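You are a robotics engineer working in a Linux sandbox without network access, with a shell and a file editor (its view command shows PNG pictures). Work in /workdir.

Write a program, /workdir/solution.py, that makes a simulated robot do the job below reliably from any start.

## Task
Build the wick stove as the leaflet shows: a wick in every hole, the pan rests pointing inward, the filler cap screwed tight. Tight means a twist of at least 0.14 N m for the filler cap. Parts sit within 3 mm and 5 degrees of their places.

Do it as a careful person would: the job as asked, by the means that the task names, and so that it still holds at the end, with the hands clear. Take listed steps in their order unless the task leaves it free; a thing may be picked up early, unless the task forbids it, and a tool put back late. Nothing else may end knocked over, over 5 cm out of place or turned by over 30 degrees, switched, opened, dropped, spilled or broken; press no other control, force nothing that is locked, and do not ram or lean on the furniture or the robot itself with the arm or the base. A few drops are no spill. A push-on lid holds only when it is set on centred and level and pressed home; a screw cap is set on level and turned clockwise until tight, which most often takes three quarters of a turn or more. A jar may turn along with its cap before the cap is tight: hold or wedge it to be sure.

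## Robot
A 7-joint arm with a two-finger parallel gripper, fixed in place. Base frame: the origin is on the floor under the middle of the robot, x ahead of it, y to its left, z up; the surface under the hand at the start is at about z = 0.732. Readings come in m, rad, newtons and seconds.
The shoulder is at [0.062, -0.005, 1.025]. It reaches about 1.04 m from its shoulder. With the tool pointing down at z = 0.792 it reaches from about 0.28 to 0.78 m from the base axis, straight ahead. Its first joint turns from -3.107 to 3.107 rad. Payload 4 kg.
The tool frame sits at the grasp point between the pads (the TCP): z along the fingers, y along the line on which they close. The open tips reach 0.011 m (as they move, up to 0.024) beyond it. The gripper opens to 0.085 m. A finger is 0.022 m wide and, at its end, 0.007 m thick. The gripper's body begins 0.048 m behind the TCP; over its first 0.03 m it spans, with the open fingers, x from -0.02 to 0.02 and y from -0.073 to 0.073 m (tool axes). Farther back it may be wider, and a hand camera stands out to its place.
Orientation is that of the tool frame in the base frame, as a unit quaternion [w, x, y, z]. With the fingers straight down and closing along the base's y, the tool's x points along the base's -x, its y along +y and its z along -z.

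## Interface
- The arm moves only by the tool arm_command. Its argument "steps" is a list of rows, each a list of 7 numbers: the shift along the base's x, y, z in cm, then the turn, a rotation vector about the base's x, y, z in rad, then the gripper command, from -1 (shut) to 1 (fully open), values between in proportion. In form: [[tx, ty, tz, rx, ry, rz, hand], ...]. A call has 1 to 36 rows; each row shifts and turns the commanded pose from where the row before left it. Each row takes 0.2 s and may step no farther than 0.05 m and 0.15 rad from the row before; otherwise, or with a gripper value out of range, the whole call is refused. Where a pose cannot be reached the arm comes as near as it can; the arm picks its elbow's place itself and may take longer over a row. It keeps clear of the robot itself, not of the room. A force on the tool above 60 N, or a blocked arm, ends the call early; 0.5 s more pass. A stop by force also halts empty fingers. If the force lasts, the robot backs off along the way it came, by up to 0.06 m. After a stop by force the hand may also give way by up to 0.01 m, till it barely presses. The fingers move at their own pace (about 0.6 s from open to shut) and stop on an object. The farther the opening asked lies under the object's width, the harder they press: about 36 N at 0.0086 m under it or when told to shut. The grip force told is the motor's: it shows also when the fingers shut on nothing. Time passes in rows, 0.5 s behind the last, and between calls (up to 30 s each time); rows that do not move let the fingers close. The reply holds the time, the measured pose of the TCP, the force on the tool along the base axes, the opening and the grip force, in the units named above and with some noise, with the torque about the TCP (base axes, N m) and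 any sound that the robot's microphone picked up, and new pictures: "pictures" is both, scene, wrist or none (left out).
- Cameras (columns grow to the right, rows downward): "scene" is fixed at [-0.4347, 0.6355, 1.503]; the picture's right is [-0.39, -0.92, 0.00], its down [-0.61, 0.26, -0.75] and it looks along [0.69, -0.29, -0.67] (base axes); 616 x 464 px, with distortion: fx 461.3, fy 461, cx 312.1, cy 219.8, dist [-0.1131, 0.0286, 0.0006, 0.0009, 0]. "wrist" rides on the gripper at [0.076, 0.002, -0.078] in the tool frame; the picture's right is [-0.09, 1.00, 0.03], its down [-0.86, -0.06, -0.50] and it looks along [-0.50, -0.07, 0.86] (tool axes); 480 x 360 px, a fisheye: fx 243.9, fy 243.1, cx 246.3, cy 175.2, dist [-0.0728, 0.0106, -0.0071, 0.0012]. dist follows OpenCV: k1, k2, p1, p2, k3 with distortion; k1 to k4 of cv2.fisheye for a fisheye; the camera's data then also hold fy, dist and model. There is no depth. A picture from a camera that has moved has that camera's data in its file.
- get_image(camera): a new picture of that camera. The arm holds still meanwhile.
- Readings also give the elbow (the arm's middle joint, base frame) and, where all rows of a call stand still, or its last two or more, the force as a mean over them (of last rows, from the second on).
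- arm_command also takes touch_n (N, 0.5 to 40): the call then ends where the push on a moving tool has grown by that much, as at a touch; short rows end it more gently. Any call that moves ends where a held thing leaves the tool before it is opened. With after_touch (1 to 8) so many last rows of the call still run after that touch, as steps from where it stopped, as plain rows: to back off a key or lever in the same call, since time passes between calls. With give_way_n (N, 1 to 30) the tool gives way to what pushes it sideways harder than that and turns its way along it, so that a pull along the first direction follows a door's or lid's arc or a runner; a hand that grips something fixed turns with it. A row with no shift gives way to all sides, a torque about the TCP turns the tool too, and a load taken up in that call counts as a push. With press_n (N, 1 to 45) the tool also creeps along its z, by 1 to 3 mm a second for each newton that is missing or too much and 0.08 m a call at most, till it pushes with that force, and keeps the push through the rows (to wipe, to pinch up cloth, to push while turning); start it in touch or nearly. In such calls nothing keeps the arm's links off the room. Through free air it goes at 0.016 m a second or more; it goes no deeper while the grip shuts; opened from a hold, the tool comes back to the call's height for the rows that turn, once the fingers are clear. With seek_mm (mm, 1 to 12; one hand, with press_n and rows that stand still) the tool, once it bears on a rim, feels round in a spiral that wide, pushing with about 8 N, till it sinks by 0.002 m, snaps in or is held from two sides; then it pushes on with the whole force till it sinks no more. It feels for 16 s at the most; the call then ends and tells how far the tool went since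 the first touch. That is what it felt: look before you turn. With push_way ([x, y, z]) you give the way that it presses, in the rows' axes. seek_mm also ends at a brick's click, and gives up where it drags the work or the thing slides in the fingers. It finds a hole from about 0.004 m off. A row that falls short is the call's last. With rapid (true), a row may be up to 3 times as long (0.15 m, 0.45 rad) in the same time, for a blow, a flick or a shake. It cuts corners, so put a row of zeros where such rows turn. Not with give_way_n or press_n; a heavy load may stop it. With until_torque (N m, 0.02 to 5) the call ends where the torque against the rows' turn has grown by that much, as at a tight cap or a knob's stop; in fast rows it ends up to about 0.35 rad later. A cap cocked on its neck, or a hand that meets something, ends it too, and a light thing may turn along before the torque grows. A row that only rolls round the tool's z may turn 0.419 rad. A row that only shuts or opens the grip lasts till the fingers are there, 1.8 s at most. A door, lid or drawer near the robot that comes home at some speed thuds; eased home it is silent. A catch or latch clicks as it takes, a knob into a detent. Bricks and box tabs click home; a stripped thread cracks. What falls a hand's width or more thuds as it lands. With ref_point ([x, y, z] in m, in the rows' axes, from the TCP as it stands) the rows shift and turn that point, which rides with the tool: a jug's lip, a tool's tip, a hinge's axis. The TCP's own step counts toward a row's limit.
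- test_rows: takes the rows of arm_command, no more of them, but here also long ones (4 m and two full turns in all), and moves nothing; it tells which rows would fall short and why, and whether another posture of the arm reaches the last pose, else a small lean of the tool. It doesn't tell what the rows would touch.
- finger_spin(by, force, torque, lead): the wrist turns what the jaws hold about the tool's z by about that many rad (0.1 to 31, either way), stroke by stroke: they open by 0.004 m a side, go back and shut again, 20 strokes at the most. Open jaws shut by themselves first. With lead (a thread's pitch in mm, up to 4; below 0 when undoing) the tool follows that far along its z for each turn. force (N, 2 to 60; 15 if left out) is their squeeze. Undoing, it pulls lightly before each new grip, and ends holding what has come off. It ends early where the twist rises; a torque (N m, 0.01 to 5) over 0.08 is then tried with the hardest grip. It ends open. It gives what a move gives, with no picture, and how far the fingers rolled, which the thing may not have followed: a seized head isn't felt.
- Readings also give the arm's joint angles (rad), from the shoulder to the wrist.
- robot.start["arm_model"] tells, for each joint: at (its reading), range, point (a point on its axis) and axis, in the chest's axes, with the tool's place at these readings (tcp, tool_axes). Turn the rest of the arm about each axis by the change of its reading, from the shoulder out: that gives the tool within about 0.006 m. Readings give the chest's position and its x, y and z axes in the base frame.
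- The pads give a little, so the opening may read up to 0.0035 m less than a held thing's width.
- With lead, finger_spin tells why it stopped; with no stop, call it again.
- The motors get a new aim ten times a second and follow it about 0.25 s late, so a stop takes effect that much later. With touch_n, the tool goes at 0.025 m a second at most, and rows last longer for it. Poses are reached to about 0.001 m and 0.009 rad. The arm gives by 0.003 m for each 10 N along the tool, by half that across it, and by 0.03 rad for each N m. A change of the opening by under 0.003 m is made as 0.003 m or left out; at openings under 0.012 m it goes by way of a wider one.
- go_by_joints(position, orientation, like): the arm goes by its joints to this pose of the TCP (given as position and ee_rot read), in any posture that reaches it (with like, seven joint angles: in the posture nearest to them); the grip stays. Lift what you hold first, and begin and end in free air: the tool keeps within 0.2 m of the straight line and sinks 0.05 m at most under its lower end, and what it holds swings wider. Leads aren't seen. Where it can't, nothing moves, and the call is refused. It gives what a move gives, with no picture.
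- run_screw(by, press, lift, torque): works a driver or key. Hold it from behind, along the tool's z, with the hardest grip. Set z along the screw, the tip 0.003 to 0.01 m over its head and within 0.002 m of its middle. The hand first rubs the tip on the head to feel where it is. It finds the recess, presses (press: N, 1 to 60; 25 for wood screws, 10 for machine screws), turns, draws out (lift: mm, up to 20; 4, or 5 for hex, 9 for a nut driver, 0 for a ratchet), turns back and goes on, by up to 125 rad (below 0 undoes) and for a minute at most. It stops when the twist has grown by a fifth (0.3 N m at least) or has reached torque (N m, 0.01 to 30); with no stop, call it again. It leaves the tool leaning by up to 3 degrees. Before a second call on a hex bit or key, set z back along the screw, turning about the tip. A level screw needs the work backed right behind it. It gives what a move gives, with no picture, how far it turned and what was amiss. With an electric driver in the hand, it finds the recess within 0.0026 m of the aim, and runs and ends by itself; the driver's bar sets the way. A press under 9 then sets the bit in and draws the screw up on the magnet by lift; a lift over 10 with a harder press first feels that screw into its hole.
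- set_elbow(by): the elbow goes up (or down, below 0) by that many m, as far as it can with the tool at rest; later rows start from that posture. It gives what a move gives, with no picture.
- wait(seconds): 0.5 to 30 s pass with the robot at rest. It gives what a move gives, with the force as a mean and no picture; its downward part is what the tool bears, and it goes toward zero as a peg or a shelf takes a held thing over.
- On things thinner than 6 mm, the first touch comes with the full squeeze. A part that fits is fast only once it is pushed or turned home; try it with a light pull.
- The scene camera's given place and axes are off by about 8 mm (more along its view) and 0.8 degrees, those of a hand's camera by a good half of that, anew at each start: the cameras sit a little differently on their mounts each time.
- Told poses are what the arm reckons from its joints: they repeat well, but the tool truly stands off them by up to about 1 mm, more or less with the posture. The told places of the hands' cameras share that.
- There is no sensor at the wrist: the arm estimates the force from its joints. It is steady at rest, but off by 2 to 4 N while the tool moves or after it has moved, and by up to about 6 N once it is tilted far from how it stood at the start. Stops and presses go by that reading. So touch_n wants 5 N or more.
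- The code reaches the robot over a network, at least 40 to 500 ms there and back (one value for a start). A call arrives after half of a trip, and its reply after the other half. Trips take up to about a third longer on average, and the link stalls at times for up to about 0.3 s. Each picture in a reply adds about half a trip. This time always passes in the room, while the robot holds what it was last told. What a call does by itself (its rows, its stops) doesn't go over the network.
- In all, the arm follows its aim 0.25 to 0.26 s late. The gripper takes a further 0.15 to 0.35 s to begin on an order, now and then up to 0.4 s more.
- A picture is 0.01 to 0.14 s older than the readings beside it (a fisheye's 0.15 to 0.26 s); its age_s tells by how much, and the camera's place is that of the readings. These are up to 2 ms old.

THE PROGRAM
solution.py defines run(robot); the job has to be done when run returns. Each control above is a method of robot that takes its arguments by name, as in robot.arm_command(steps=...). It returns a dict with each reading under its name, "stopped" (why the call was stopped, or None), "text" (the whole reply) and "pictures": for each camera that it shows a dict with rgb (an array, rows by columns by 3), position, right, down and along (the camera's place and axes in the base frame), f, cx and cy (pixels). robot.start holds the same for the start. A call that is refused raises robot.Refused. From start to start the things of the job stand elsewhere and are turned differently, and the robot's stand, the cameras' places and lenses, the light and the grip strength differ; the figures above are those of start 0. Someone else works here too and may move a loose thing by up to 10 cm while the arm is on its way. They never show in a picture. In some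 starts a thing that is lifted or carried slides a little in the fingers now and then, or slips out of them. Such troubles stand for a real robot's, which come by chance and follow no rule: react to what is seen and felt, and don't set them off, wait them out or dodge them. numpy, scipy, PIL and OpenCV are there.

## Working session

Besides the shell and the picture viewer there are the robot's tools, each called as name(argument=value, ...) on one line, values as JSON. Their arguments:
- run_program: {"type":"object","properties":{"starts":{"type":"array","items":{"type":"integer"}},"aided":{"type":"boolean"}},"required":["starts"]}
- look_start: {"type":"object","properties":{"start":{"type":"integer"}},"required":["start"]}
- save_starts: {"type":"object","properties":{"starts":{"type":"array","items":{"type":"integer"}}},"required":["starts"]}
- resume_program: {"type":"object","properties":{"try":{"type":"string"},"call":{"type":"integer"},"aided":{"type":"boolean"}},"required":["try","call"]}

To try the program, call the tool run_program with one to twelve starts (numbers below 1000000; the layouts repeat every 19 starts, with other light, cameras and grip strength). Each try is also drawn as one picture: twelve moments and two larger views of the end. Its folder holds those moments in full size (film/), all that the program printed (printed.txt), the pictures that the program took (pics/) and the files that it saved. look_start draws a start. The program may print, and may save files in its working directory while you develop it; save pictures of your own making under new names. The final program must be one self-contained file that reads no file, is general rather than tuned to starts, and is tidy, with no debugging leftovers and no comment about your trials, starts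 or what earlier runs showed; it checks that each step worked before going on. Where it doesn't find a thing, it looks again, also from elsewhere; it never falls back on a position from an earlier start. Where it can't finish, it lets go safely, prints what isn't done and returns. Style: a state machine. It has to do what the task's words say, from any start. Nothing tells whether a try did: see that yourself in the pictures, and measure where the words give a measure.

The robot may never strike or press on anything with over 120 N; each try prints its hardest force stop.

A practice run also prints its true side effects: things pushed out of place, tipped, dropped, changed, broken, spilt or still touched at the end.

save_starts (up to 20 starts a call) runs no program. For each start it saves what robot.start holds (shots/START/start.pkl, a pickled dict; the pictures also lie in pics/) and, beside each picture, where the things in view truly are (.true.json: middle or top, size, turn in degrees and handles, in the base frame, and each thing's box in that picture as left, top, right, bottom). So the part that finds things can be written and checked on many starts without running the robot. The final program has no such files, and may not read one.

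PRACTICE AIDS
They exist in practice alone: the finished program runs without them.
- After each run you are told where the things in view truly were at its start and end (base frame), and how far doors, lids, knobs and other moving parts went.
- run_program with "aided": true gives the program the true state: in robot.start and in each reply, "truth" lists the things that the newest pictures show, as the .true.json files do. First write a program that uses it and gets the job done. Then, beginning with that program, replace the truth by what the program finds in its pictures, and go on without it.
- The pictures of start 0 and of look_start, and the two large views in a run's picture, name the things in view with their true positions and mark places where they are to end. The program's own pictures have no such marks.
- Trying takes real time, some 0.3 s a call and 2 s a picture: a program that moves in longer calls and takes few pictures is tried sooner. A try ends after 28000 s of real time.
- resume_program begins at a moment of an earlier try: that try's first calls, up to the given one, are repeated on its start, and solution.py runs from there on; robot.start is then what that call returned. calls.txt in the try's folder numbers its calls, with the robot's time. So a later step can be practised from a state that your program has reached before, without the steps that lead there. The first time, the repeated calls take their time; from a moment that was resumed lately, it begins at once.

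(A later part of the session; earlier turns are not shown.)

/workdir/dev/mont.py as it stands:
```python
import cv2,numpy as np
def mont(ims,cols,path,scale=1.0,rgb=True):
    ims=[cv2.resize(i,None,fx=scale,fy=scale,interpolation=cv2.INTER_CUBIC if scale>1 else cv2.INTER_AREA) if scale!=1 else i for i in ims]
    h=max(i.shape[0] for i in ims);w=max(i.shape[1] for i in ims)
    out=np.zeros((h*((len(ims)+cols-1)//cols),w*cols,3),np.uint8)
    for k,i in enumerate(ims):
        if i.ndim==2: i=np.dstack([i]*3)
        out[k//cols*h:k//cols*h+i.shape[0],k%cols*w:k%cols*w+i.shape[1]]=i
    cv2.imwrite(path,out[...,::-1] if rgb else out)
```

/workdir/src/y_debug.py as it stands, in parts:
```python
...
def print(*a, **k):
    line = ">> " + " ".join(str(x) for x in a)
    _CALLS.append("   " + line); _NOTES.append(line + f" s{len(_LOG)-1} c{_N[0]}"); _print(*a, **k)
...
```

```bash
cd /workdir && cat dev/util.py dev/t13.py dev/t14.py; ls runs/011_start0; cat runs/011_start0/notes.txt
```

```text
import sys,pickle,json,glob,time
sys.path.insert(0,'/workdir');sys.path.insert(0,'/workdir/dev')
import numpy as np, cv2
np.set_printoptions(precision=4,suppress=True,linewidth=160,legacy='1.25')
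from mont import mont
import importlib.util
def lib(parts):
    src=''.join(open(f).read() for p in parts for f in sorted(glob.glob(f'/workdir/src/{p}_*.py')))
    open('/tmp/lib_dev.py','w').write(src)
    g={'__name__':'lib'};exec(compile(src,'/tmp/lib_dev.py','exec'),g);return g
globals().update({k:v for k,v in lib('abcdefg').items() if not k.startswith('__')})
def loadrun(d):
    start,log=pickle.load(open(d+'/log.pkl','rb'))
    shots=[]
    for r in log:
        s=Shot(r['pictures']['wrist'],tool_pose(r),r['finger_gap']);s.tag=r['tag'];s.r=r
        if 'mount' in r: s.correct(r['mount'])
        shots.append(s)
    return start,shots
def truth(n):
    T={}
    for f in ('scene','wrist'):
        for t in json.load(open(f'/workdir/shots/{n}/pics/000_{f}.true.json'))['things']:
            L=T.setdefault(t['name'],[])
            if not any(x['centre']==t['centre'] for x in L): L.append(t)
    return T
def img(s): return np.clip(s.rgb,0,255).astype(np.uint8)
def draw(im,s,kind,pose,others=(),col=(255,0,255),k=1,off=(0,0)):
    P,_=kind.outline(pose,s.camera.p,others)
    for u,v in (s.project(pose.apply(P))-off+0.5)*k-0.5: cv2.circle(im,(int(round(u*16)),int(round(v*16))),12 if k>1 else 6,col,-1,cv2.LINE_AA,4)
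    return im
def crop(s,things,centre,w=60,k=4,others=(),h=None):
    h=h or w
    u,v=s.project(centre).round().astype(int);M=np.array([[k,0,-(u-w-0.5)*k-0.5],[0,k,-(v-h-0.5)*k-0.5]],float)
    im=cv2.warpAffine(img(s),M,(2*w*k,2*h*k),flags=cv2.INTER_CUBIC)
    for (kind,pose),col in zip(things,[(255,0,255),(0,255,255),(0,255,0)]*9): draw(im,s,kind,pose,others,col,k,(u-w,v-h))
    return im
def survey(d):
    start,shots=loadrun(d);mount,p,yaw=pickle.load(open(d+'/cal.pkl','rb'))
    for s in shots: s.correct(mount)
    tank=upright(p,yaw)
    white=np.median(np.concatenate([s.colours(tank.apply(circle(0.055,0.062,36)))[0] for s in shots[:8]]),0);white/=white.mean()
    for s in shots: s.rgb/=white
    return shots,upright(p,yaw),truth(int(d.split('start')[1])%19)
def true_pose(t,kind,z0=None):
    c=np.array(t['centre'])
    if kind.name=='pan rest':
        R=turn(UP*(t['yaw']+180)*DEG)@turn([0,t['tilt']*DEG,0]);return Pose(c-R@[0.0215,0,0.0715],R)
    return upright(at_height(c,t['foot_top_z'][0]),(t['yaw']-90)*DEG if kind.name=='tank' else 0)
NAMES={'stove tank':TANK,'stove wick':WICK,'wide flame sleeve':WIDE,'narrow flame sleeve':NARROW,'wind shield':SHIELD,'flame spreader':SPREADER,'pan rest':REST,'filler cap':CAP}
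def loadlog(d):
    _,log=pickle.load(open(d+'/log.pkl','rb'));out=[]
    for r in log:
        pic=dict(r['pictures']['wrist']);pic['rgb']=cv2.imdecode(pic['rgb'],1)
        s=Shot(pic,tool_pose(r),r['finger_gap'],r['white']).correct(r['mount']);s.r=r;s.tag=r['tag'];s.step=r['step']
        s.held=Pose(*r['held']) if r['held'] else None
        s.things=[Thing(KINDS[n],Pose(*p)) for n,p in r['things']]
        s.kind=next((k for k in KINDS.values() if s.step.startswith(k.name)),None)
        out.append(s)
    return out
KINDS={k.name:k for k in (TANK,CAP,WICK,WIDE,NARROW,SHIELD,SPREADER,REST,BOTTLE,RACK)}
TN={v:k for k,v in NAMES.items()}
def held_truth(s):
    T=[t for t in s.r.get('truth',[]) if t['name']==TN[s.kind]]
    if not T: return None
    return min(T,key=lambda t:np.linalg.norm(t['centre']-s.tool.apply([0,0,0.03])))
from util import *
class FR: pass
for n in range(19)[int(sys.argv[1])::2]:
    r=FR();r.start=pickle.load(open(f'shots/{n}/start.pkl','rb'));T=truth(n)
    j=Job(r);j.bench=Bench(true_pose(T['stove tank'][0],TANK));t0=time.time()
    for nm,k in NAMES.items():
        if k not in (TANK,CAP): j.bench.loose+=[Thing(k,true_pose(t,k)) for t in T.get(nm,[])]
    out=f"{n:2d}"
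    while j.steps:
        st=j.step
        if st.kind is not CAP:
            j.choose();c,g,tool=j.plan(j.part,st);j.bench.loose.remove(j.part)
            if st.name not in [f'wick {i}' for i in range(2,8)] or c>3.5: out+=f" |{st.name[:3]} {c:.1f}"+(f" {g.pitch/DEG:.0f}{'E' if g.hold.cost else ''}" if g else "")
        j.bench.fitted.append((st.kind,st.seat));j.steps.pop(0)
    print(out,round(time.time()-t0))
from util import *
for d in sys.argv[1:]:
    L=loadlog(d);out=d
    for i,s in enumerate(L):
        if s.held is not None and s.kind is not CAP:
            t=held_truth(s)
            if s.tag.startswith('pick'): out+=f"\n{s.step}:"
            if t: out+=f" s{i}"+str((s.tool.local(t['centre'])*1000).round().astype(int)).replace('  ',' ')+f"{t['tilt']}/{np.arccos(-s.tool.R[2,2])/DEG:.0f}"
    print(out)
calls.txt
film
film.png
log.pkl
notes.txt
pics
printed.txt
solution.py
trace.txt
filler cap: cal s7 c17 0.15 err -0.3 -0.2 0.6 tilt 0.0/0 yaw 0.4
filler cap: survey wind shield s15 c34 0.51 err -0.8 0.1 0.1 tilt 0.0/0
filler cap: survey wide sleeve s15 c34 0.49 err -0.3 0.1 0.1 tilt 0.0/0
filler cap: survey narrow sleeve s15 c34 0.46 err -0.2 -1.0 0.6 tilt 0.0/0
filler cap: survey pan rest s15 c34 0.60 err -0.1 0.2 -1.0 tilt 1.4/2 yaw -0.5
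filler cap: survey pan rest s15 c34 0.56 err 0.3 0.6 -1.0 tilt 1.4/2 yaw -0.3
filler cap: survey pan rest s15 c34 0.55 err 0.2 0.1 -0.9 tilt 1.1/2 yaw -0.3
filler cap: survey flame spreader s15 c34 0.58 err 0.6 0.6 0.1 tilt 0.0/0
filler cap: survey bottle s15 c34 0.45
filler cap: survey bottle s15 c34 0.42
filler cap: survey bottle s15 c34 0.42
filler cap: survey filler cap s15 c34 0.56
filler cap: survey wick s15 c34 0.41 err 0.6 0.3 0.6 tilt 0.0/0
filler cap: survey wick s15 c34 0.40 err 0.1 -0.1 0.6 tilt 0.0/0
filler cap: survey wick s15 c34 0.40 err -0.0 -0.1 0.6 tilt 0.0/0
filler cap: survey wick s15 c34 0.37 err 0.2 0.4 0.6 tilt 0.0/0
filler cap: survey wick s15 c34 0.37 err 0.1 0.4 0.6 tilt 0.0/0
filler cap: survey wick s15 c34 0.37 err -0.1 -0.4 0.6 tilt 0.0/0
filler cap: survey wick s15 c34 0.37 err 0.9 -0.9 0.6 tilt 0.0/0
filler cap: survey wick s15 c34 0.35 err -0.2 -0.4 0.6 tilt 0.0/0
filler cap: plan s15 c34 1.41 0.00 0.03
filler cap: locate s16 c37 0.63 29.22
filler cap: track s17 c47 0.70
filler cap: track2 s17 c47 0.77 -1.40 -0.09 2.13 0.41
filler cap: track s18 c49 0.68
filler cap: track2 s18 c49 0.75 -0.75 -0.09 2.32 0.52
filler cap: track s19 c51 0.47
filler cap: track2 s19 c51 0.60 -1.50 -0.23 2.49 -4.43
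filler cap: tank s19 c51 0.59 154.18 err 0.1 -0.7 0.6 tilt 0.0/0 yaw 0.5
filler cap: touch s19 c58 0.29
filler cap: stroke s19 c58 45.00
filler cap: tight s20 c143 18.54 -8.41
filler cap: tank s22 c148 0.70 542.14 err 0.5 -0.6 0.6 tilt 0.0/0 yaw 0.5
filler cap: inspect s22 c148 0.65 0.59 0.17 0.95 0.49
wick 1: plan s22 c148 2.24 0.00 0.01
wick 1: locate s23 c151 0.51 35.19 err 0.0 0.1 0.6 tilt 0.0/0
wick 1: track s24 c157 0.33 err -0.1 -0.0 0.9 tilt 0.2/0
wick 1: track2 s24 c157 0.37 -0.88 -0.06 2.86 0.74 err -0.2 -1.2 -2.0 tilt 0.9/0
wick 1: track s25 c159 0.32 err 0.0 0.2 0.6 tilt 0.3/1
wick 1: track2 s25 c159 0.44 3.26 0.29 2.77 4.98 err 0.3 0.9 -2.3 tilt 4.9/1
wick 1: track s26 c161 0.33 err -0.1 -0.2 -0.0 tilt 0.3/0
wick 1: track2 s26 c161 0.42 -1.65 -0.18 1.82 -1.41 err 0.4 -1.0 -1.9 tilt 1.3/0
wick 1: tank s26 c161 0.69 317.38 err 0.3 -0.6 0.6 tilt 0.0/0 yaw 0.4
wick 1: touch s26 c168 0.50
wick 1: press s26 c169 0.40
wick 1: tank s28 c176 0.68 706.61 err 0.2 -0.5 0.6 tilt 0.0/0 yaw 0.3
wick 1: inspect s28 c176 0.44 0.29 -0.59 -0.69 0.35 err 0.3 0.2 -0.1 tilt 0.3/0
wick 2: plan s28 c176 2.52 0.00 0.01
wick 2: locate s29 c179 0.51 35.22 err -0.1 0.3 0.6 tilt 0.0/0
wick 2: track s30 c189 0.37 err -0.5 -0.2 1.0 tilt 0.1/0
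wick 2: track2 s30 c189 0.46 -1.53 0.02 2.39 -0.80 err -0.4 -1.3 -1.4 tilt 0.7/0
wick 2: track s31 c191 0.34 err -0.3 -0.9 0.1 tilt 0.4/0
wick 2: track2 s31 c191 0.46 2.87 0.25 3.10 4.66 err -0.2 -0.5 -3.1 tilt 4.3/0
wick 2: track s32 c193 0.35 err -0.1 -0.6 0.5 tilt 0.3/0
wick 2: track2 s32 c193 0.43 4.01 0.18 3.06 5.64 err 0.8 0.2 -2.7 tilt 5.8/0
wick 2: tank s32 c193 0.67 245.50 err 0.5 -0.4 0.6 tilt 0.0/0 yaw 0.4
wick 2: touch s32 c196 0.40
wick 2: press s32 c197 0.30
wick 2: tank s34 c204 0.67 668.10 err 0.4 -0.4 0.6 tilt 0.0/0 yaw 0.4
wick 2: inspect s34 c204 0.45 0.16 0.96 -0.40 0.53 err 0.4 0.4 0.2 tilt 0.5/0
wick 3: plan s34 c204 2.36 5.00 0.01
wick 3: locate s35 c207 0.49 35.54 err 0.3 0.6 0.6 tilt 0.0/0
wick 3: track s36 c213 0.32 err -0.7 0.7 0.6 tilt 0.2/0
wick 3: track2 s36 c213 0.36 -1.03 0.13 1.40 -0.80 err -0.3 0.0 -0.7 tilt 0.6/0
wick 3: track s37 c215 0.36 err -0.4 0.2 0.0 tilt 0.3/0
wick 3: track2 s37 c215 0.45 -2.54 0.44 2.29 -1.57 err 0.5 -1.6 -2.1 tilt 1.7/0
wick 3: track s38 c217 0.32 err 0.2 -0.0 0.1 tilt 0.1/0
wick 3: track2 s38 c217 0.39 -1.44 -0.00 2.30 -0.67 err -0.4 -1.2 -2.1 tilt 0.6/0
wick 3: tank s38 c217 0.66 245.54 err 0.2 -0.2 0.6 tilt 0.0/0 yaw 0.4
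wick 3: touch s38 c220 -0.07
wick 3: press s38 c221 -0.07
wick 3: tank s40 c228 0.66 649.48 err 0.6 -0.3 0.6 tilt 0.0/0 yaw 0.4
wick 3: inspect s40 c228 0.43 0.19 -0.28 -1.66 0.54 err 0.4 -0.1 -1.1 tilt 0.5/0
wick 4: plan s40 c228 2.64 0.00 0.01
wick 4: locate s41 c231 0.53 35.20 err -0.3 0.3 0.6 tilt 0.0/0
wick 4: track s42 c236 0.33 err -0.3 -0.0 0.9 tilt 0.2/0
wick 4: track2 s42 c236 0.39 -0.79 -0.27 2.31 -0.00 err -0.6 -0.8 -1.4 tilt 0.2/0
wick 4: track s43 c238 0.38 err -0.6 -0.2 0.8 tilt 0.2/0
wick 4: track2 s43 c238 0.47 -2.42 0.12 3.20 -0.83 err -0.5 -2.2 -2.4 tilt 0.9/0
wick 4: track s44 c240 0.42 err -0.2 -0.3 0.6 tilt 0.3/0
wick 4: track2 s44 c240 0.52 -1.17 -0.05 1.82 -0.80 err -0.9 0.1 -1.2 tilt 0.6/0
wick 4: tank s44 c240 0.61 257.19 err 0.1 -0.4 0.6 tilt 0.0/0 yaw 0.3
wick 4: touch s44 c248 0.20
wick 4: press s44 c249 0.10
wick 4: tank s46 c256 0.63 644.80 err 0.2 -0.3 0.6 tilt 0.0/0 yaw 0.4
wick 4: inspect s46 c256 0.47 0.16 0.41 -0.78 1.00 err -1.1 -0.5 -0.2 tilt 1.0/0
wick 5: plan s46 c256 2.41 0.00 0.01
wick 5: locate s47 c259 0.52 35.34 err 0.3 0.6 0.6 tilt 0.0/0
wick 5: track s48 c265 0.30 err 0.1 0.7 0.8 tilt 0.2/0
wick 5: track2 s48 c265 0.36 -1.55 0.09 1.30 -1.39 err 0.4 -0.1 -0.5 tilt 1.4/0
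wick 5: track s49 c267 0.45 err -0.7 -0.3 0.4 tilt 0.1/0
wick 5: track2 s49 c267 0.51 -1.36 -0.21 1.64 -0.69 err -0.7 -1.3 -1.3 tilt 0.8/0
wick 5: track s50 c269 0.40 err 0.6 0.2 0.2 tilt 0.3/0
wick 5: track2 s50 c269 0.48 -2.16 -0.37 1.23 -1.83 err -0.7 0.2 -1.1 tilt 2.0/0
wick 5: tank s50 c269 0.63 276.08 err 0.0 -0.2 0.6 tilt 0.0/0 yaw 0.4
wick 5: touch s50 c272 0.20
wick 5: press s50 c273 0.10
wick 5: tank s52 c280 0.63 598.95 err 0.2 -0.4 0.6 tilt 0.0/0 yaw 0.5
wick 5: inspect s52 c280 0.41 -0.09 0.60 -1.24 0.25 err 0.1 -0.3 -0.7 tilt 0.2/0
wick 6: plan s52 c280 2.28 0.00 0.01
wick 6: locate s53 c283 0.45 35.30 err -0.1 0.3 0.6 tilt 0.0/0
wick 6: track s54 c294 0.34 err -0.1 -0.9 -0.0 tilt 0.4/0
wick 6: track2 s54 c294 0.42 -2.72 0.05 1.36 -2.57 err -0.4 -2.2 -1.4 tilt 3.0/0
wick 6: track s55 c296 0.34 err -0.2 -1.3 -0.5 tilt 0.1/0
wick 6: track2 s55 c296 0.41 2.89 0.11 2.73 5.11 err -0.0 -1.0 -3.4 tilt 5.0/0
wick 6: track s56 c298 0.44 err -0.7 -0.4 -0.8 tilt 0.2/1
wick 6: track2 s56 c298 0.47 -0.61 -0.08 0.79 -0.63 err -0.9 -0.6 -1.6 tilt 0.4/1
wick 6: tank s56 c298 0.65 263.35 err -0.1 -0.4 0.6 tilt 0.0/0 yaw 0.4
wick 6: touch s56 c306 -0.60
wick 6: press s56 c307 -0.60
wick 6: tank s58 c314 0.64 568.50 err 0.2 -0.1 0.6 tilt 0.0/0 yaw 0.4
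wick 6: inspect s58 c314 0.40 0.15 0.72 -0.16 0.57 err 0.4 0.5 0.4 tilt 0.6/0
wick 7: plan s58 c314 2.40 -5.00 0.01
wick 7: locate s59 c317 0.47 34.99 err -0.3 -0.1 0.6 tilt 0.0/0
wick 7: track s60 c322 0.39 err -0.2 0.1 -0.2 tilt 0.2/0
wick 7: track2 s60 c322 0.42 -1.39 -0.02 0.94 -1.09 err -0.0 -0.6 -1.3 tilt 1.2/0
wick 7: track s61 c324 0.34 err -0.0 0.5 0.4 tilt 0.4/1
wick 7: track2 s61 c324 0.40 -2.21 0.03 1.45 -1.58 err 0.4 -0.7 -1.2 tilt 1.4/1
wick 7: track s62 c326 0.41 err -0.1 0.5 0.1 tilt 0.2/0
wick 7: track2 s62 c326 0.50 2.70 0.11 3.42 5.17 err 0.1 0.8 -3.2 tilt 5.0/0
wick 7: tank s62 c326 0.67 246.72 err 0.3 -0.5 0.6 tilt 0.0/0 yaw 0.4
wick 7: touch s62 c334 0.03
wick 7: press s62 c335 0.04
wick 7: tank s64 c342 0.65 572.95 err 0.1 -0.3 0.6 tilt 0.0/0 yaw 0.4
wick 7: inspect s64 c342 0.45 0.04 -0.02 -1.43 0.44 err -0.3 0.3 -0.9 tilt 0.4/0
wick 8: plan s64 c342 2.50 0.00 0.01
wick 8: locate s65 c345 0.52 35.34 err -0.4 -0.2 0.6 tilt 0.0/0
wick 8: track s66 c356 0.20 err -0.1 -1.1 -0.0 tilt 0.2/0
wick 8: track2 s66 c356 0.37 -0.95 -0.26 2.29 -0.74 err -0.5 -1.6 -2.3 tilt 0.6/0
wick 8: track s67 c358 0.33 err 0.2 -0.8 0.7 tilt 0.4/1
wick 8: track2 s67 c358 0.46 3.23 0.33 2.23 3.65 err 0.8 0.5 -1.6 tilt 3.3/1
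wick 8: track s68 c360 0.34 err -0.9 0.2 0.3 tilt 0.4/1
wick 8: track2 s68 c360 0.44 -0.74 0.19 1.32 -1.44 err -0.9 0.1 -1.1 tilt 1.1/1
wick 8: tank s68 c360 0.58 237.87 err 0.2 -0.5 0.6 tilt 0.0/0 yaw 0.4
wick 8: touch s68 c368 0.00
wick 8: press s68 c369 0.00
wick 8: tank s70 c376 0.63 553.38 err 0.2 -0.4 0.6 tilt 0.0/0 yaw 0.5
wick 8: inspect s70 c376 0.46 -0.14 0.40 -1.41 0.05 err -0.1 -0.4 -0.8 tilt 0.1/0
wide sleeve: plan s70 c376 0.07 0.00 0.00
wide sleeve: locate s71 c379 0.60 104.17 err -0.5 0.5 0.1 tilt 0.0/0
wide sleeve: track s72 c389 0.56 err -0.3 -0.4 0.1 tilt 0.2/0
wide sleeve: track2 s72 c389 0.59 0.94 0.17 -0.17 0.45 err 0.0 0.0 0.2 tilt 0.4/0
wide sleeve: track s73 c391 0.58 err -0.5 0.5 0.7 tilt 0.2/0
wide sleeve: track2 s73 c391 0.60 0.71 0.02 0.09 0.49 err -0.3 0.8 0.6 tilt 0.5/0
wide sleeve: track s74 c393 0.58 err -0.1 -0.5 -0.1 tilt 0.4/0
wide sleeve: track2 s74 c393 0.60 0.54 -0.26 -0.77 0.05 err 0.1 -0.0 0.6 tilt 0.4/0
wide sleeve: tank s74 c393 0.59 185.52 err 0.2 -0.1 0.6 tilt 0.0/0 yaw 0.5
wide sleeve: touch s74 c398 4.14
wide sleeve: press s74 c399 4.14
wide sleeve: tank s76 c406 0.62 455.43 err 0.3 -0.3 0.6 tilt 0.0/0 yaw 0.5
wide sleeve: inspect s76 c406 0.63 -0.15 -0.06 -3.77 0.34 err 0.1 0.0 -1.7 tilt 0.3/0
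narrow sleeve: plan s76 c406 1.59 0.00 0.06
narrow sleeve: locate s77 c409 0.51 85.05 err -0.3 -0.4 0.6 tilt 0.0/0
narrow sleeve: track s78 c417 0.42 err -0.2 -0.7 0.9 tilt 0.2/0
narrow sleeve: track2 s78 c417 0.46 1.29 0.10 -0.67 0.54 err -0.3 0.1 1.5 tilt 0.4/0
narrow sleeve: track s79 c419 0.44 err -0.4 -0.1 1.1 tilt 0.2/0
narrow sleeve: track2 s79 c419 0.47 -2.33 -0.03 0.70 -0.99 err 0.1 -1.6 0.4 tilt 1.2/0
narrow sleeve: track s80 c421 0.54 err -0.3 -0.4 0.5 tilt 0.0/0
narrow sleeve: track2 s80 c421 0.62 -2.62 -0.21 0.81 -1.09 err -1.5 -1.7 -0.4 tilt 1.1/0
narrow sleeve: tank s80 c421 0.57 184.48 err 0.3 -0.3 0.6 tilt 0.0/0 yaw 0.4
narrow sleeve: touch s80 c424 0.50
narrow sleeve: press s80 c425 0.40
narrow sleeve: tank s82 c432 0.60 376.87 err 0.4 -0.4 0.6 tilt 0.0/0 yaw 0.4
narrow sleeve: inspect s82 c432 0.59 -1.37 -0.98 1.25 0.88 err -1.5 0.1 1.8 tilt 0.9/0
flame spreader: plan s82 c432 1.13 0.00 0.01
flame spreader: locate s83 c435 0.67 70.52 err 0.1 0.2 0.1 tilt 0.0/0
flame spreader: track s84 c443 0.60 err 0.2 0.1 -0.3 tilt 0.1/0
flame spreader: track2 s84 c443 0.63 -0.81 0.01 0.30 0.25 err -0.5 -0.4 -0.6 tilt 0.2/0
flame spreader: track s85 c445 0.60 err 0.3 0.2 0.1 tilt 0.1/0
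flame spreader: track2 s85 c445 0.62 -0.68 0.03 0.56 0.15 err -0.3 -0.2 -0.4 tilt 0.2/0
flame spreader: track s86 c447 0.54 err 0.6 0.7 0.4 tilt 0.6/1
flame spreader: track2 s86 c447 0.57 -0.71 0.10 0.17 0.23 err 0.2 0.1 0.2 tilt 0.7/1
flame spreader: tank s86 c447 0.56 138.10 err 0.3 -0.2 0.6 tilt 0.0/0 yaw 0.5
flame spreader: touch s86 c452 -0.05
flame spreader: press s86 c453 -0.05
flame spreader: tank s88 c460 0.61 329.90 err 0.4 -0.5 0.6 tilt 0.0/0 yaw 0.5
flame spreader: inspect s88 c460 0.62 0.02 -0.42 0.79 0.83 err 0.1 -0.6 0.9 tilt 0.8/0
wind shield: plan s88 c460 2.23 0.00 0.00
wind shield: locate s89 c463 0.60 93.72 err -0.3 0.2 0.1 tilt 0.0/0
wind shield: track s90 c474 0.57 err 0.5 0.5 0.1 tilt 0.1/0
wind shield: track2 s90 c474 0.62 -0.79 -0.08 0.26 0.20 err -0.2 -0.2 -0.2 tilt 0.2/0
wind shield: track s91 c476 0.56 err 0.2 0.8 1.0 tilt 0.1/0
wind shield: track2 s91 c476 0.63 -0.68 0.15 1.06 0.24 err -0.3 0.0 -0.1 tilt 0.3/0
wind shield: track s92 c478 0.55 err -0.3 -0.1 1.2 tilt 0.3/0
wind shield: track2 s92 c478 0.65 -0.22 0.15 1.56 0.53 err -0.8 -0.5 -0.4 tilt 0.5/0
wind shield: tank s92 c478 0.49 102.62 err 0.8 -0.2 0.6 tilt 0.0/0 yaw 0.3
wind shield: touch s92 c481 2.20
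wind shield: press s92 c482 2.20
wind shield: tank s94 c489 0.54 253.95 err 0.0 0.2 0.6 tilt 0.0/0 yaw 0.6
wind shield: inspect s94 c489 0.65 1.31 0.11 0.69 0.61 err -0.5 -0.1 -1.2 tilt 0.6/0
pan rest 1: plan s94 c489 1.46 0.00 0.01
pan rest 1: locate s96 c494 0.75 63.36 err 0.2 0.2 -0.8 tilt 1.0/2 yaw -0.6
pan rest 1: track s97 c500 0.60 err -0.5 0.6 -0.8 tilt 1.3/2 yaw 0.4
pan rest 1: track2 s97 c500 0.75 -6.64 -0.65 6.95 -1.37 err -5.6 1.0 -8.2 tilt 2.6/2 yaw 0.5
pan rest 1: track s98 c502 0.31 err 0.0 -0.1 15.6 tilt 0.9/3 yaw 0.4
pan rest 1: track2 s98 c502 0.66 0.24 0.30 4.61 0.51 err -0.4 -0.9 11.2 tilt 0.6/3 yaw -0.0
pan rest 1: track s99 c504 0.26 err -0.1 -0.4 16.0 tilt 0.4/2 yaw -0.6
pan rest 1: track2 s99 c504 0.64 -0.48 0.16 2.29 0.50 err 0.9 0.5 13.9 tilt 0.7/2 yaw -1.1
pan rest 1: tank s99 c504 0.55 82.00 err 0.4 0.1 0.6 tilt 0.0/0 yaw 0.7
pan rest 1: touch s99 c508 41.64
pan rest 1: seek s100 c510 15.64
>> pan rest 1, seat: the part does not go in s100 c510
pan rest 2: survey pan rest s110 c532 0.57 err 0.3 -0.2 -0.9 tilt 1.3/2 yaw 0.5
pan rest 2: survey pan rest s110 c532 0.53 err 0.1 -0.3 -0.7 tilt 0.5/2 yaw -0.6
pan rest 2: survey bottle s110 c532 0.44
pan rest 2: survey bottle s110 c532 0.44
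pan rest 2: survey bottle s110 c532 0.41
pan rest 2: plan s110 c532 1.39 0.00 0.01
pan rest 2: locate s112 c537 0.73 63.43 err 0.9 0.1 -0.2 tilt 0.7/2 yaw 0.2
pan rest 2: track s113 c548 0.63 err 0.5 -0.3 0.3 tilt 0.6/2 yaw 0.3
pan rest 2: track2 s113 c548 0.72 -9.57 -1.06 5.01 -3.03 err -5.5 0.4 -5.9 tilt 3.6/2 yaw 0.4
pan rest 2: track s114 c550 0.56 err 1.0 0.1 -0.0 tilt 0.9/2 yaw 0.3
pan rest 2: track2 s114 c550 0.62 2.27 0.65 -2.64 0.41 err 2.8 -0.4 2.7 tilt 0.5/2 yaw 0.3
pan rest 2: track s115 c552 0.59 err 0.6 -1.3 10.4 tilt 0.1/2 yaw -0.3
pan rest 2: track2 s115 c552 0.63 -0.07 0.26 -0.79 -0.00 err -0.1 -1.7 11.1 tilt 0.3/2 yaw -0.7
pan rest 2: tank s115 c552 0.56 80.59 err 0.5 -0.4 0.6 tilt 0.0/0 yaw 0.1
pan rest 2: touch s115 c554 36.24
pan rest 2: seek s116 c556 16.06
>> pan rest 2, seat: the part does not go in s116 c556
pan rest 3: survey pan rest s126 c577 0.57 err 0.1 -0.4 -0.9 tilt 1.2/2 yaw 0.1
pan rest 3: survey bottle s126 c577 0.45
pan rest 3: survey bottle s126 c577 0.43
pan rest 3: survey bottle s126 c577 0.43
pan rest 3: plan s126 c577 0.12 0.00 0.01
pan rest 3: locate s128 c582 0.75 63.43 err 0.3 -0.3 -1.1 tilt 1.3/2 yaw 0.1
pan rest 3: track s129 c593 0.55 err 0.0 -0.4 -1.5 tilt 1.5/2 yaw 0.1
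pan rest 3: track2 s129 c593 0.68 -7.31 -1.21 3.15 -1.89 err -5.1 0.4 -5.3 tilt 3.4/2 yaw 0.1
pan rest 3: track s130 c595 0.45 err 0.5 0.2 -1.7 tilt 1.0/1 yaw 0.1
pan rest 3: track2 s130 c595 0.70 -0.08 0.04 8.37 1.64 err -1.8 0.4 -9.4 tilt 0.7/1 yaw 0.1
pan rest 3: track s131 c597 0.56 err -0.3 0.7 -1.7 tilt 0.2/1 yaw 0.1
pan rest 3: track2 s131 c597 0.59 0.12 -0.44 1.55 0.59 err -0.8 0.3 -3.1 tilt 0.4/1 yaw -0.1
pan rest 3: tank s131 c597 0.54 77.50 err -0.2 0.2 0.6 tilt 0.0/0 yaw -0.3
pan rest 3: touch s131 c605 -1.26
pan rest 3: press s131 c606 -1.26
pan rest 3: tank s133 c613 0.54 226.25 err 0.2 0.0 0.6 tilt 0.0/0 yaw -0.5
pan rest 3: inspect s133 c613 0.54 1.64 0.23 -0.20 0.60 err -0.3 1.5 -0.1 tilt 0.6/2 yaw -0.1
cpu 39
```

```bash
cd /workdir && cat > dev/sl.py <<'E'
import sys,re
for d in sys.argv[1:]:
    print('==',d)
    for l in open(d+'/notes.txt'):
        m=re.search(r': track s\d+.* err (\S+) (\S+) (\S+) tilt (\S+)/(\S+)',l)
        if m:
            e=[float(x) for x in m.groups()]
            if max(map(abs,e[:3]))>2.0 or abs(e[3]-e[4])>2.2: print('  ',l.strip())
        elif l.startswith('>>') or 'seek' in l or 'tight' in l or 'stroke' in l: print('  ',l.strip())
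E
python3 dev/sl.py runs/011_* runs/010_*
```

```text
== runs/011_start0
   filler cap: stroke s19 c58 45.00
   filler cap: tight s20 c143 18.54 -8.41
   pan rest 1: track s98 c502 0.31 err 0.0 -0.1 15.6 tilt 0.9/3 yaw 0.4
   pan rest 1: track s99 c504 0.26 err -0.1 -0.4 16.0 tilt 0.4/2 yaw -0.6
   pan rest 1: seek s100 c510 15.64
   >> pan rest 1, seat: the part does not go in s100 c510
   pan rest 2: track s115 c552 0.59 err 0.6 -1.3 10.4 tilt 0.1/2 yaw -0.3
   pan rest 2: seek s116 c556 16.06
   >> pan rest 2, seat: the part does not go in s116 c556
== runs/011_start1
   filler cap: stroke s19 c57 120.00
   filler cap: tight s20 c94 18.27 -6.80
   >> pan rest 1, carry: the part does not line up with its seat s104 c489
   pan rest 2: seek s120 c541 -0.52
== runs/011_start11
   filler cap: stroke s19 c58 120.00
   filler cap: tight s20 c91 18.29 -9.49
   narrow sleeve: track s79 c379 0.43 err -0.7 0.0 -2.3 tilt 0.2/1
   pan rest 2: track s104 c498 0.63 err 0.8 0.7 -2.7 tilt 0.9/2 yaw -0.1
   pan rest 2: track s106 c502 0.72 err 0.6 0.4 -2.4 tilt 0.4/1 yaw -0.3
   pan rest 2: seek s107 c512 -1.31
== runs/011_start15
   filler cap: stroke s19 c60 120.00
   filler cap: tight s20 c93 18.27 -9.01
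   wick 3: seek s39 c185 -0.99
   wick 8: seek s70 c327 -3.49
   >> flame spreader, locate: the part is not where it was s85 c402
   pan rest 1: seek s113 c515 -2.77
   pan rest 3: seek s128 c576 -1.39
== runs/011_start16
   filler cap: stroke s19 c54 120.00
   filler cap: tight s20 c91 18.27 -6.55
   >> pan rest 2, carry: the part does not line up with its seat s111 c511
   pan rest 3: seek s127 c552 -0.46
== runs/011_start2
   filler cap: stroke s19 c60 120.00
   filler cap: tight s20 c102 18.27 -3.65
   wick 7: seek s63 c303 0.17
   >> narrow sleeve, pick: the part is not in the fingers s78 c383
   >> pan rest 2, carry: the part does not line up with its seat s117 c520
   pan rest 3: seek s133 c563 0.26
== runs/011_start4
   filler cap: stroke s19 c54 120.00
   filler cap: tight s20 c94 18.27 -5.02
   pan rest 1: track s97 c461 0.59 err 0.2 0.2 -2.1 tilt 1.6/2 yaw -0.0
   pan rest 1: seek s100 c475 -1.13
   >> pan rest 2, carry: the part does not line up with its seat s112 c514
   pan rest 3: seek s128 c564 25.71
   >> pan rest 3, seat: the part does not go in s128 c564
== runs/011_start5
   filler cap: stroke s19 c57 120.00
   filler cap: tight s20 c93 18.27 -6.15
   wick 4: seek s45 c205 -2.23
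   >> pan rest 2, carry: the part does not line up with its seat s112 c506
   pan rest 3: seek s128 c554 0.25
== runs/011_start7
   filler cap: stroke s19 c54 120.00
   filler cap: tight s20 c86 18.27 -5.38
   pan rest 1: seek s100 c457 -0.52
   pan rest 2: seek s108 c491 -0.09
== runs/011_start9
   filler cap: stroke s19 c54 120.00
   filler cap: tight s20 c98 18.27 -4.24
   pan rest 1: track s98 c488 0.39 err 0.1 0.8 -2.1 tilt 1.2/2 yaw -0.7
   pan rest 1: track s99 c490 0.36 err 0.0 0.2 -2.5 tilt 1.2/2 yaw 0.4
   pan rest 2: track s105 c522 0.65 err 1.3 -0.4 -2.9 tilt 1.8/2 yaw 0.3
   pan rest 2: track s106 c524 0.49 err 0.6 -0.1 -2.6 tilt 1.8/2 yaw -0.3
   pan rest 2: track s107 c526 0.37 err 0.9 -0.6 -2.8 tilt 0.2/0 yaw -0.2
   pan rest 2: track s109 c530 0.39 err 1.6 -0.1 -2.5 tilt 0.3/0 yaw 0.4
   pan rest 2: track s111 c534 0.36 err 1.0 -0.2 -2.9 tilt 0.1/0 yaw -0.4
   >> pan rest 2, carry: the part does not line up with its seat s112 c537
   pan rest 3: track s125 c574 0.38 err -0.1 1.3 -2.7 tilt 1.4/2 yaw 0.3
   pan rest 3: track s127 c578 0.32 err 2.6 0.1 -2.2 tilt 0.4/1 yaw 0.3
   pan rest 3: track s128 c580 0.33 err 2.7 0.3 -2.9 tilt 0.2/0 yaw 0.3
   pan rest 3: seek s129 c587 -1.05
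== runs/010_start0
   filler cap: stroke s19 c61 15.00 38.00 38.00 41.00
   filler cap: tight s19 c399 18.62 -2.46
   wick 1: track s25 c421 0.22 err -1.1 1.4 -2.4 tilt 0.1/6
   >> wick 1, carry: the part does not line up with its seat s26 c424
   wick 1: track s39 c464 0.29 err -0.3 -0.3 3.1 tilt 0.1/0
   wick 1: track s40 c466 0.32 err -0.3 -0.1 -2.8 tilt 0.0/6
   wick 1: track s41 c468 0.40 err 2.4 -1.8 -4.4 tilt 0.2/0
   wick 1: seek s41 c479 -5.69
   >> wick 8, choose: no such part is known s73 c701
   >> wick 8, choose: no such part is known s83 c721
   >> wick 8, choose: no such part is known s93 c741
   >> Not done: wick 8, wide sleeve, narrow sleeve, flame spreader, wind shield, pan rest 1, pan rest 2, pan rest 3 s93 c741
== runs/010_start3
   filler cap: stroke s19 c65 120.00 32.00 32.00 56.00
   filler cap: tight s19 c120 20.36 -4.19
   wick 2: track s30 c183 0.32 err -1.3 0.9 -4.1 tilt 0.2/7
   wick 2: track s31 c185 0.42 err 0.5 -1.4 -4.9 tilt 0.4/1
   wick 2: seek s31 c193 -3.92
   wick 3: track s36 c220 0.40 err -2.3 -1.5 -1.4 tilt 0.2/2
   wick 3: seek s36 c227 15.77
   >> wick 3, seat: the part does not go in s36 c227
   wick 3: track s49 c268 0.13 err 1.0 -0.4 -14.5 tilt 0.5/0
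   wick 3: track s50 c270 0.22 err 1.0 0.2 -22.1 tilt 0.7/3
   wick 3: track s51 c272 0.23 err 0.5 -0.5 -22.0 tilt 0.5/4
   >> wick 3, carry: the part does not line up with its seat s51 c273
   wick 3: track s64 c314 0.12 err 0.2 0.6 -14.5 tilt 0.9/0
   wick 3: track s65 c316 0.16 err 1.4 1.0 -21.9 tilt 0.2/2
   wick 3: track s66 c318 0.27 err 2.8 1.1 -27.6 tilt 0.7/2
   >> wick 3, carry: the part does not line up with its seat s66 c319
   wick 3: track s79 c356 0.13 err 0.4 0.1 -16.3 tilt 0.5/0
   wick 3: track s80 c358 0.28 err 2.7 0.4 -27.8 tilt 0.2/0
   wick 3: track s81 c360 0.25 err 3.1 0.5 -28.0 tilt 0.7/1
   >> wick 3, carry: the part does not line up with its seat s81 c361
   >> Not done: wick 3, wick 4, wick 5, wick 6, wick 7, wick 8, wide sleeve, narrow sleeve, flame spreader, wind shield, pan rest 1, pan rest 2, pan rest 3 s81 c361
```

```bash
cd /workdir && for k in "filler cap" "wide sleeve" "narrow sleeve" "flame spreader" "wind shield" "pan rest 1" "pan rest 2" "pan rest 3"; do echo -n "$k: "; grep -h "^$k: touch" runs/011_*/notes.txt | awk '{printf "%s ", $NF}'; echo; done; sed -n '/pan rest 1: plan/,$p' runs/011_start2/notes.txt | grep -v track2
```

```text
filler cap: 0.29 0.80 1.01 0.49 -0.14 -0.25 0.78 0.05 0.94 -0.14 
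wide sleeve: 4.14 -1.88 -2.37 -1.94 -1.90 -1.51 -1.80 -2.18 -2.12 -2.06 
narrow sleeve: 0.50 0.09 -1.40 -0.32 0.86 0.04 -0.39 0.23 -0.05 
flame spreader: -0.05 -0.04 0.67 -0.04 -0.28 -3.85 0.39 -0.29 0.88 0.23 
wind shield: 2.20 1.79 2.02 2.05 1.41 1.78 1.77 1.71 2.76 1.33 
pan rest 1: 41.64 -0.03 24.41 0.31 -0.49 24.74 -0.79 25.47 -0.28 
pan rest 2: 36.24 25.96 24.77 0.24 25.97 
pan rest 3: -1.26 -0.34 -0.53 24.82 25.81 26.51 26.20 26.11 -1.33 25.12 
pan rest 1: plan s100 c463 1.33 0.00 0.01
pan rest 1: locate s102 c468 0.71 63.33 err 0.4 -0.2 -0.7 tilt 1.7/2 yaw 0.2
pan rest 1: track s103 c473 0.49 err 0.8 0.4 -1.1 tilt 1.6/2 yaw 0.3
pan rest 1: track s104 c475 0.46 err -0.0 0.4 -1.7 tilt 1.8/2 yaw 0.3
pan rest 1: track s105 c477 0.54 err -0.1 0.2 -1.3 tilt 0.4/0 yaw -0.0
pan rest 1: tank s105 c477 0.64 71.38 err 0.1 -0.5 0.5 tilt 0.0/0 yaw 0.1
pan rest 1: touch s105 c483 -0.49
pan rest 1: press s105 c484 -0.59
pan rest 1: tank s107 c491 0.59 207.52 err -0.0 -0.8 0.5 tilt 0.0/0 yaw 0.2
pan rest 1: inspect s107 c491 0.54 1.17 0.03 1.00 1.46 err 1.0 0.5 -0.0 tilt 1.5/1 yaw -0.8
pan rest 2: plan s107 c491 2.64 -20.00 0.01
pan rest 2: locate s109 c497 0.77 56.78 err 0.3 0.7 -0.4 tilt 1.5/2 yaw 0.3
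pan rest 2: track s110 c505 0.64 err 0.4 0.9 -0.7 tilt 1.4/2 yaw 0.1
pan rest 2: track s111 c507 0.42 err 0.3 1.3 -0.6 tilt 1.9/3 yaw 0.1
pan rest 2: track s112 c509 0.38 err -1.2 -0.4 -1.4 tilt 0.2/1 yaw -0.6
pan rest 2: tank s113 c511 0.57 141.32 err -0.5 -2.5 0.5 tilt 0.0/0 yaw 0.2
pan rest 2: track s114 c513 0.39 err -1.3 -0.8 -0.2 tilt 0.4/1 yaw 0.4
pan rest 2: tank s115 c515 0.56 141.39 err -0.3 -2.6 0.5 tilt 0.0/0 yaw 0.3
pan rest 2: track s116 c517 0.30 err -0.5 -0.7 -0.8 tilt 0.5/2 yaw 0.3
pan rest 2: tank s117 c519 0.56 141.33 err -0.8 -2.3 0.5 tilt 0.0/0 yaw 0.5
>> pan rest 2, carry: the part does not line up with its seat s117 c520
pan rest 3: survey pan rest s127 c541 0.63 err -0.1 0.5 -1.0 tilt 1.4/2 yaw -0.2
pan rest 3: survey bottle s127 c541 0.50
pan rest 3: survey bottle s127 c541 0.46
pan rest 3: survey bottle s127 c541 0.44
pan rest 3: plan s127 c541 0.20 0.00 0.01
pan rest 3: locate s129 c546 0.72 63.43 err 0.7 -0.1 -0.7 tilt 1.6/2 yaw -0.6
pan rest 3: track s130 c551 0.54 err 0.3 0.1 0.0 tilt 1.2/2 yaw -0.6
pan rest 3: track s131 c553 0.50 err -0.2 0.0 -0.2 tilt 1.8/3 yaw -0.6
pan rest 3: track s132 c555 0.37 err 0.4 0.3 0.5 tilt 0.2/1 yaw 0.3
pan rest 3: tank s132 c555 0.62 72.25 err 0.1 -0.8 0.5 tilt 0.0/0 yaw 0.2
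pan rest 3: touch s132 c561 26.51
pan rest 3: seek s133 c563 0.26
pan rest 3: press s133 c564 0.26
pan rest 3: tank s135 c571 0.58 211.98 err -0.1 -0.8 0.5 tilt 0.0/0 yaw 0.2
pan rest 3: inspect s135 c571 0.55 -1.36 0.69 0.42 1.54 err 0.3 -2.1 -0.5 tilt 1.5/0 yaw -0.4
cpu 37
```

```bash
cd /workdir && sed -n '/pan rest 1: plan/,$p' runs/011_start4/notes.txt | grep -v -e track2 -e survey; grep -A12 "narrow sleeve: plan" runs/011_start2/trace.txt | cut -c1-220
```

```text
pan rest 1: plan s94 c446 1.41 0.00 0.01
pan rest 1: locate s96 c451 0.71 64.06 err 1.0 0.0 -1.4 tilt 1.8/2 yaw 0.1
pan rest 1: track s97 c461 0.59 err 0.2 0.2 -2.1 tilt 1.6/2 yaw -0.0
pan rest 1: track s98 c463 0.56 err 0.7 -0.1 -1.7 tilt 2.0/2 yaw -0.0
pan rest 1: track s99 c465 0.64 err 0.2 -0.2 -1.5 tilt 0.1/0 yaw 0.1
pan rest 1: tank s99 c465 0.55 91.03 err 0.2 -0.3 0.1 tilt 0.0/0 yaw 0.1
pan rest 1: touch s99 c473 24.74
pan rest 1: seek s100 c475 -1.13
pan rest 1: press s100 c476 -1.13
pan rest 1: tank s102 c483 0.55 237.69 err -0.0 -0.7 0.1 tilt 0.0/0 yaw 0.2
pan rest 1: inspect s102 c483 0.54 2.68 -0.09 -0.39 1.51 err 1.8 1.3 -1.0 tilt 1.5/2 yaw -0.4
pan rest 2: plan s102 c483 3.30 -25.00 0.01
pan rest 2: locate s104 c488 0.79 53.01 err -0.4 1.3 -1.5 tilt 1.4/2 yaw 0.7
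pan rest 2: track s105 c499 0.00 err 0.6 1.2 -1.9 tilt 1.0/2 yaw 0.3
pan rest 2: track s106 c501 0.36 err 0.3 0.7 -2.0 tilt 1.5/2 yaw -0.1
pan rest 2: track s107 c503 0.29 err -1.5 -1.7 -1.1 tilt 0.3/1 yaw 0.3
pan rest 2: tank s108 c505 0.57 127.52 err 0.8 -1.3 0.1 tilt 0.0/0 yaw 0.0
pan rest 2: track s109 c507 0.26 err -0.7 -1.5 -1.6 tilt 0.3/1 yaw -0.1
pan rest 2: tank s110 c509 0.57 126.76 err 0.6 -0.9 0.1 tilt 0.0/0 yaw 0.1
pan rest 2: track s111 c511 0.31 err -1.0 -1.2 -1.8 tilt 0.1/1 yaw 0.1
pan rest 2: tank s112 c513 0.53 124.80 err 0.3 -1.2 0.1 tilt 0.0/0 yaw 0.1
>> pan rest 2, carry: the part does not line up with its seat s112 c514
pan rest 3: plan s122 c535 3.66 -10.00 0.06
pan rest 3: locate s124 c541 0.75 65.65 err 0.3 0.3 -1.4 tilt 1.8/2 yaw 0.9
pan rest 3: track s125 c550 0.68 err -0.5 -1.0 -0.9 tilt 2.2/2 yaw 0.9
pan rest 3: track s126 c552 0.65 err -0.9 -0.1 -0.4 tilt 1.7/1 yaw 0.9
pan rest 3: track s127 c554 0.56 err -0.2 -0.2 -0.4 tilt 0.3/1 yaw -0.0
pan rest 3: tank s127 c554 0.57 82.02 err -0.2 0.2 0.1 tilt 0.0/0 yaw 0.2
pan rest 3: touch s127 c562 26.20
pan rest 3: seek s128 c564 25.71
>> pan rest 3, seat: the part does not go in s128 c564
cpu 32
   # narrow sleeve: plan s77 c373 3.00 -25.00 0.06
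373 t623.0 send/rest/grip/locate [0.5147, 0.4963, 0.9778] F[-0.51, 0.17, -0.85] T[0.0, -0.04, 0.02] gap 0.0725 j7 1.292 
374 t625.8 send/follow/go/locate [0.4226, 0.7206, 0.8781] F[0.1, 0.6, -0.9] T[0.08, -0.1, -0.02] gap 0.0725 j7 -0.199 
375 t626.6 send/rest/shoot/_shoot2/locate [0.4223, 0.7203, 0.8786] F[-0.02, 0.68, -0.61] T[0.07, -0.1, -0.07] gap 0.0725 j7 -0.195 
   shot 78 locate
   # narrow sleeve: locate s78 c376 0.59 79.25 err -0.6 -1.3 0.5 tilt 0.0/0
376 t628.1 send/rest/grip/pick [0.4223, 0.7203, 0.8785] F[-0.02, 0.67, -0.61] T[0.09, -0.1, -0.07] gap 0.0725 j7 -0.195 
377 t629.2 send/line/pick [0.4227, 0.7201, 0.8483] F[0.1, 0.0, 0.1] T[0.16, 0.0, 0.12] gap 0.0725 j7 -0.218 
378 t630.0 send/line/settle/pick [0.4216, 0.7199, 0.8478] F[-0.2, 0.4, 0.1] T[0.01, -0.03, 0.04] gap 0.0725 j7 -0.211 
379 t630.8 send/line/settle/pick [0.4236, 0.72, 0.8499] F[-0.8, 1.0, -0.3] T[-0.07, -0.15, -0.08] gap 0.0725 j7 -0.209 
380 t631.5 send/line/settle/pick [0.4213, 0.7198, 0.8477] F[0.1, 1.0, 0.1] T[-0.09, -0.05, -0.02] gap 0.0725 j7 -0.218 
381 t633.1 send/line/pick [0.4221, 0.7196, 0.8234] F[0.6, 0.2, -0.7] T[0.16, 0.08, 0.07] gap 0.0725 j7 -0.22 
382 t635.3 send/rest/grip/pick [0.4223, 0.7195, 0.8238] F[0.56, 0.27, -0.63] T[0.17, 0.06, 0.07] gap 0.0 j7 -0.22 
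```

```bash
cd /workdir && grep -A22 "pan rest 3: tank s127" runs/011_start4/trace.txt | cut -c1-420; grep -h "seek" -B1 runs/011_*/trace.txt | grep "send/rest/seat" | sed 's/.*j7 [-0-9.]* //' | cut -c1-200 | sort | uniq -c
```

```text
   # pan rest 3: tank s127 c554 0.57 82.02 err -0.2 0.2 0.1 tilt 0.0/0 yaw 0.2
554 t916.6 send/line/settle/seat [0.4098, 0.5971, 0.9579] F[-1.1, -0.1, 1.5] T[-0.14, -0.1, -0.06] gap 0.0577 j7 -0.056 
555 t917.5 send/line/settle/seat [0.4086, 0.5967, 0.9584] F[-1.7, -0.7, 0.3] T[0.14, -0.19, -0.02] gap 0.0577 j7 -0.051 
556 t918.3 send/line/settle/seat [0.4095, 0.5964, 0.959] F[-1.7, 0.2, 0.1] T[-0.03, -0.21, -0.09] gap 0.0577 j7 -0.051 
557 t919.3 send/line/seat [0.4099, 0.5967, 0.951] F[-2.5, -0.3, 1.3] T[-0.08, -0.27, -0.03] gap 0.0577 j7 -0.063 
558 t920.1 send/line/settle/seat [0.4096, 0.5968, 0.9503] F[-1.6, 0.0, 0.1] T[-0.1, -0.15, 0.05] gap 0.0577 j7 -0.056 
559 t920.9 send/line/settle/seat [0.4093, 0.5971, 0.9507] F[-1.7, -0.1, 0.0] T[-0.03, -0.25, -0.09] gap 0.0577 j7 -0.059 
560 t921.6 send/line/settle/seat [0.4089, 0.5965, 0.9498] F[-1.7, -0.5, -0.2] T[0.03, -0.31, -0.05] gap 0.0577 j7 -0.056 
561 t923.5 send/line/seat [0.4092, 0.5963, 0.9447] F[-1.5, 0.1, 1.7] T[-0.07, -0.1, -0.05] gap 0.0577 j7 -0.059 stopped in row 6: the force on the tool changed by as much as was asked; the commanded pose now lies on the row's line, as far along as the tool got
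   # pan rest 3: touch s127 c562 26.20
562 t924.2 send/rest/shoot/_shoot2/seat [0.4093, 0.5964, 0.9447] F[-1.54, 0.09, 1.84] T[-0.07, -0.08, -0.03] gap 0.0577 j7 -0.059 
   shot 128 seat
563 t936.1 send/rest/seat [0.4146, 0.59, 0.9442] F[-2.22, 0.32, 7.94] T[0.03, -0.25, -0.18] gap 0.0577 j7 -0.061 the tool went since the first touch: [0.0051, -0.0063, -0.0004]
   # pan rest 3: seek s128 c564 25.71
   >> pan rest 3, seat: the part does not go in
564 t936.8 send/rest/shoot/_shoot2/recover [0.4145, 0.59, 0.9442] F[-1.7, 1.33, 9.41] T[0.03, -0.26, -0.18] gap 0.0577 j7 -0.061 
   shot 129 recover
565 t939.1 send/rest/grip/recover [0.4146, 0.5899, 0.9443] F[-2.61, 0.77, 2.23] T[-0.12, -0.31, -0.16] gap 0.0675 j7 -0.061 
566 t940.5 send/line/recover [0.4127, 0.5887, 1.0169] F[-0.8, -0.4, -0.2] T[0.21, -0.09, -0.07] gap 0.0675 j7 -0.002 
567 t941.3 send/rest/shoot/_shoot2/recover [0.413, 0.5885, 1.0171] F[-0.63, -0.61, 0.17] T[0.23, -0.08, -0.08] gap 0.0675 j7 -0.002 
   shot 130 recover
568 t942.1 send/follow/go/finish [0.411, 0.5855, 1.0574] F[-1.9, 0.6, 1.7] T[-0.16, -0.23, -0.01] gap 0.0675 j7 0.014 
      1 the tool went since the first touch: [-0.0001, 0.0007, -0.0018]
      1 the tool went since the first touch: [-0.0003, -0.0006, -0.027] stopped in row 4: it sank and bears again, or is held from two sides; the commanded pose is now the measured one
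      1 the tool went since the first touch: [-0.0006, 0.0003, -0.0015]
      1 the tool went since the first touch: [-0.0011, 0.0041, -0.0261] stopped in row 4: it sank and bears again, or is held from two sides; the commanded pose is now the measured one
      1 the tool went since the first touch: [-0.0014, 0.0018, -0.026] stopped in row 4: it sank and bears again, or is held from two sides; the commanded pose is now the measured one
      1 the tool went since the first touch: [-0.0021, 0.0004, -0.0034]
      1 the tool went since the first touch: [-0.003, 0.0016, -0.0259] stopped in row 4: it sank and bears again, or is held from two sides; the commanded pose is now the measured one
      1 the tool went since the first touch: [0.0001, 0.0002, -0.0017]
      1 the tool went since the first touch: [0.0003, -0.0003, -0.027] stopped in row 4: it sank and bears again, or is held from two sides; the commanded pose is now the measured one
      1 the tool went since the first touch: [0.0003, 0.0004, -0.0003]
      1 the tool went since the first touch: [0.0008, -0.0039, -0.0261] stopped in row 4: it sank and bears again, or is held from two sides; the commanded pose is now the measured one
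      1 the tool went since the first touch: [0.001, -0.0031, -0.026] stopped in row 4: it sank and bears again, or is held from two sides; the commanded pose is now the measured one
      1 the tool went since the first touch: [0.0012, -0.0035, -0.026] stopped in row 4: it sank and bears again, or is held from two sides; the commanded pose is now the measured one
      1 the tool went since the first touch: [0.0015, -0.0028, -0.026] stopped in row 4: it sank and bears again, or is held from two sides; the commanded pose is now the measured one
      1 the tool went since the first touch: [0.0016, -0.0033, -0.0264] stopped in row 4: it sank and bears again, or is held from two sides; the commanded pose is now the measured one
      1 the tool went since the first touch: [0.0019, 0.0026, -0.0266] stopped in row 4: it sank and bears again, or is held from two sides; the commanded pose is now the measured one
      1 the tool went since the first touch: [0.003, -0.0003, -0.0202] stopped in row 4: it sank and bears again, or is held from two sides; the commanded pose is now the measured one
      1 the tool went since the first touch: [0.0051, -0.0063, -0.0004]
```

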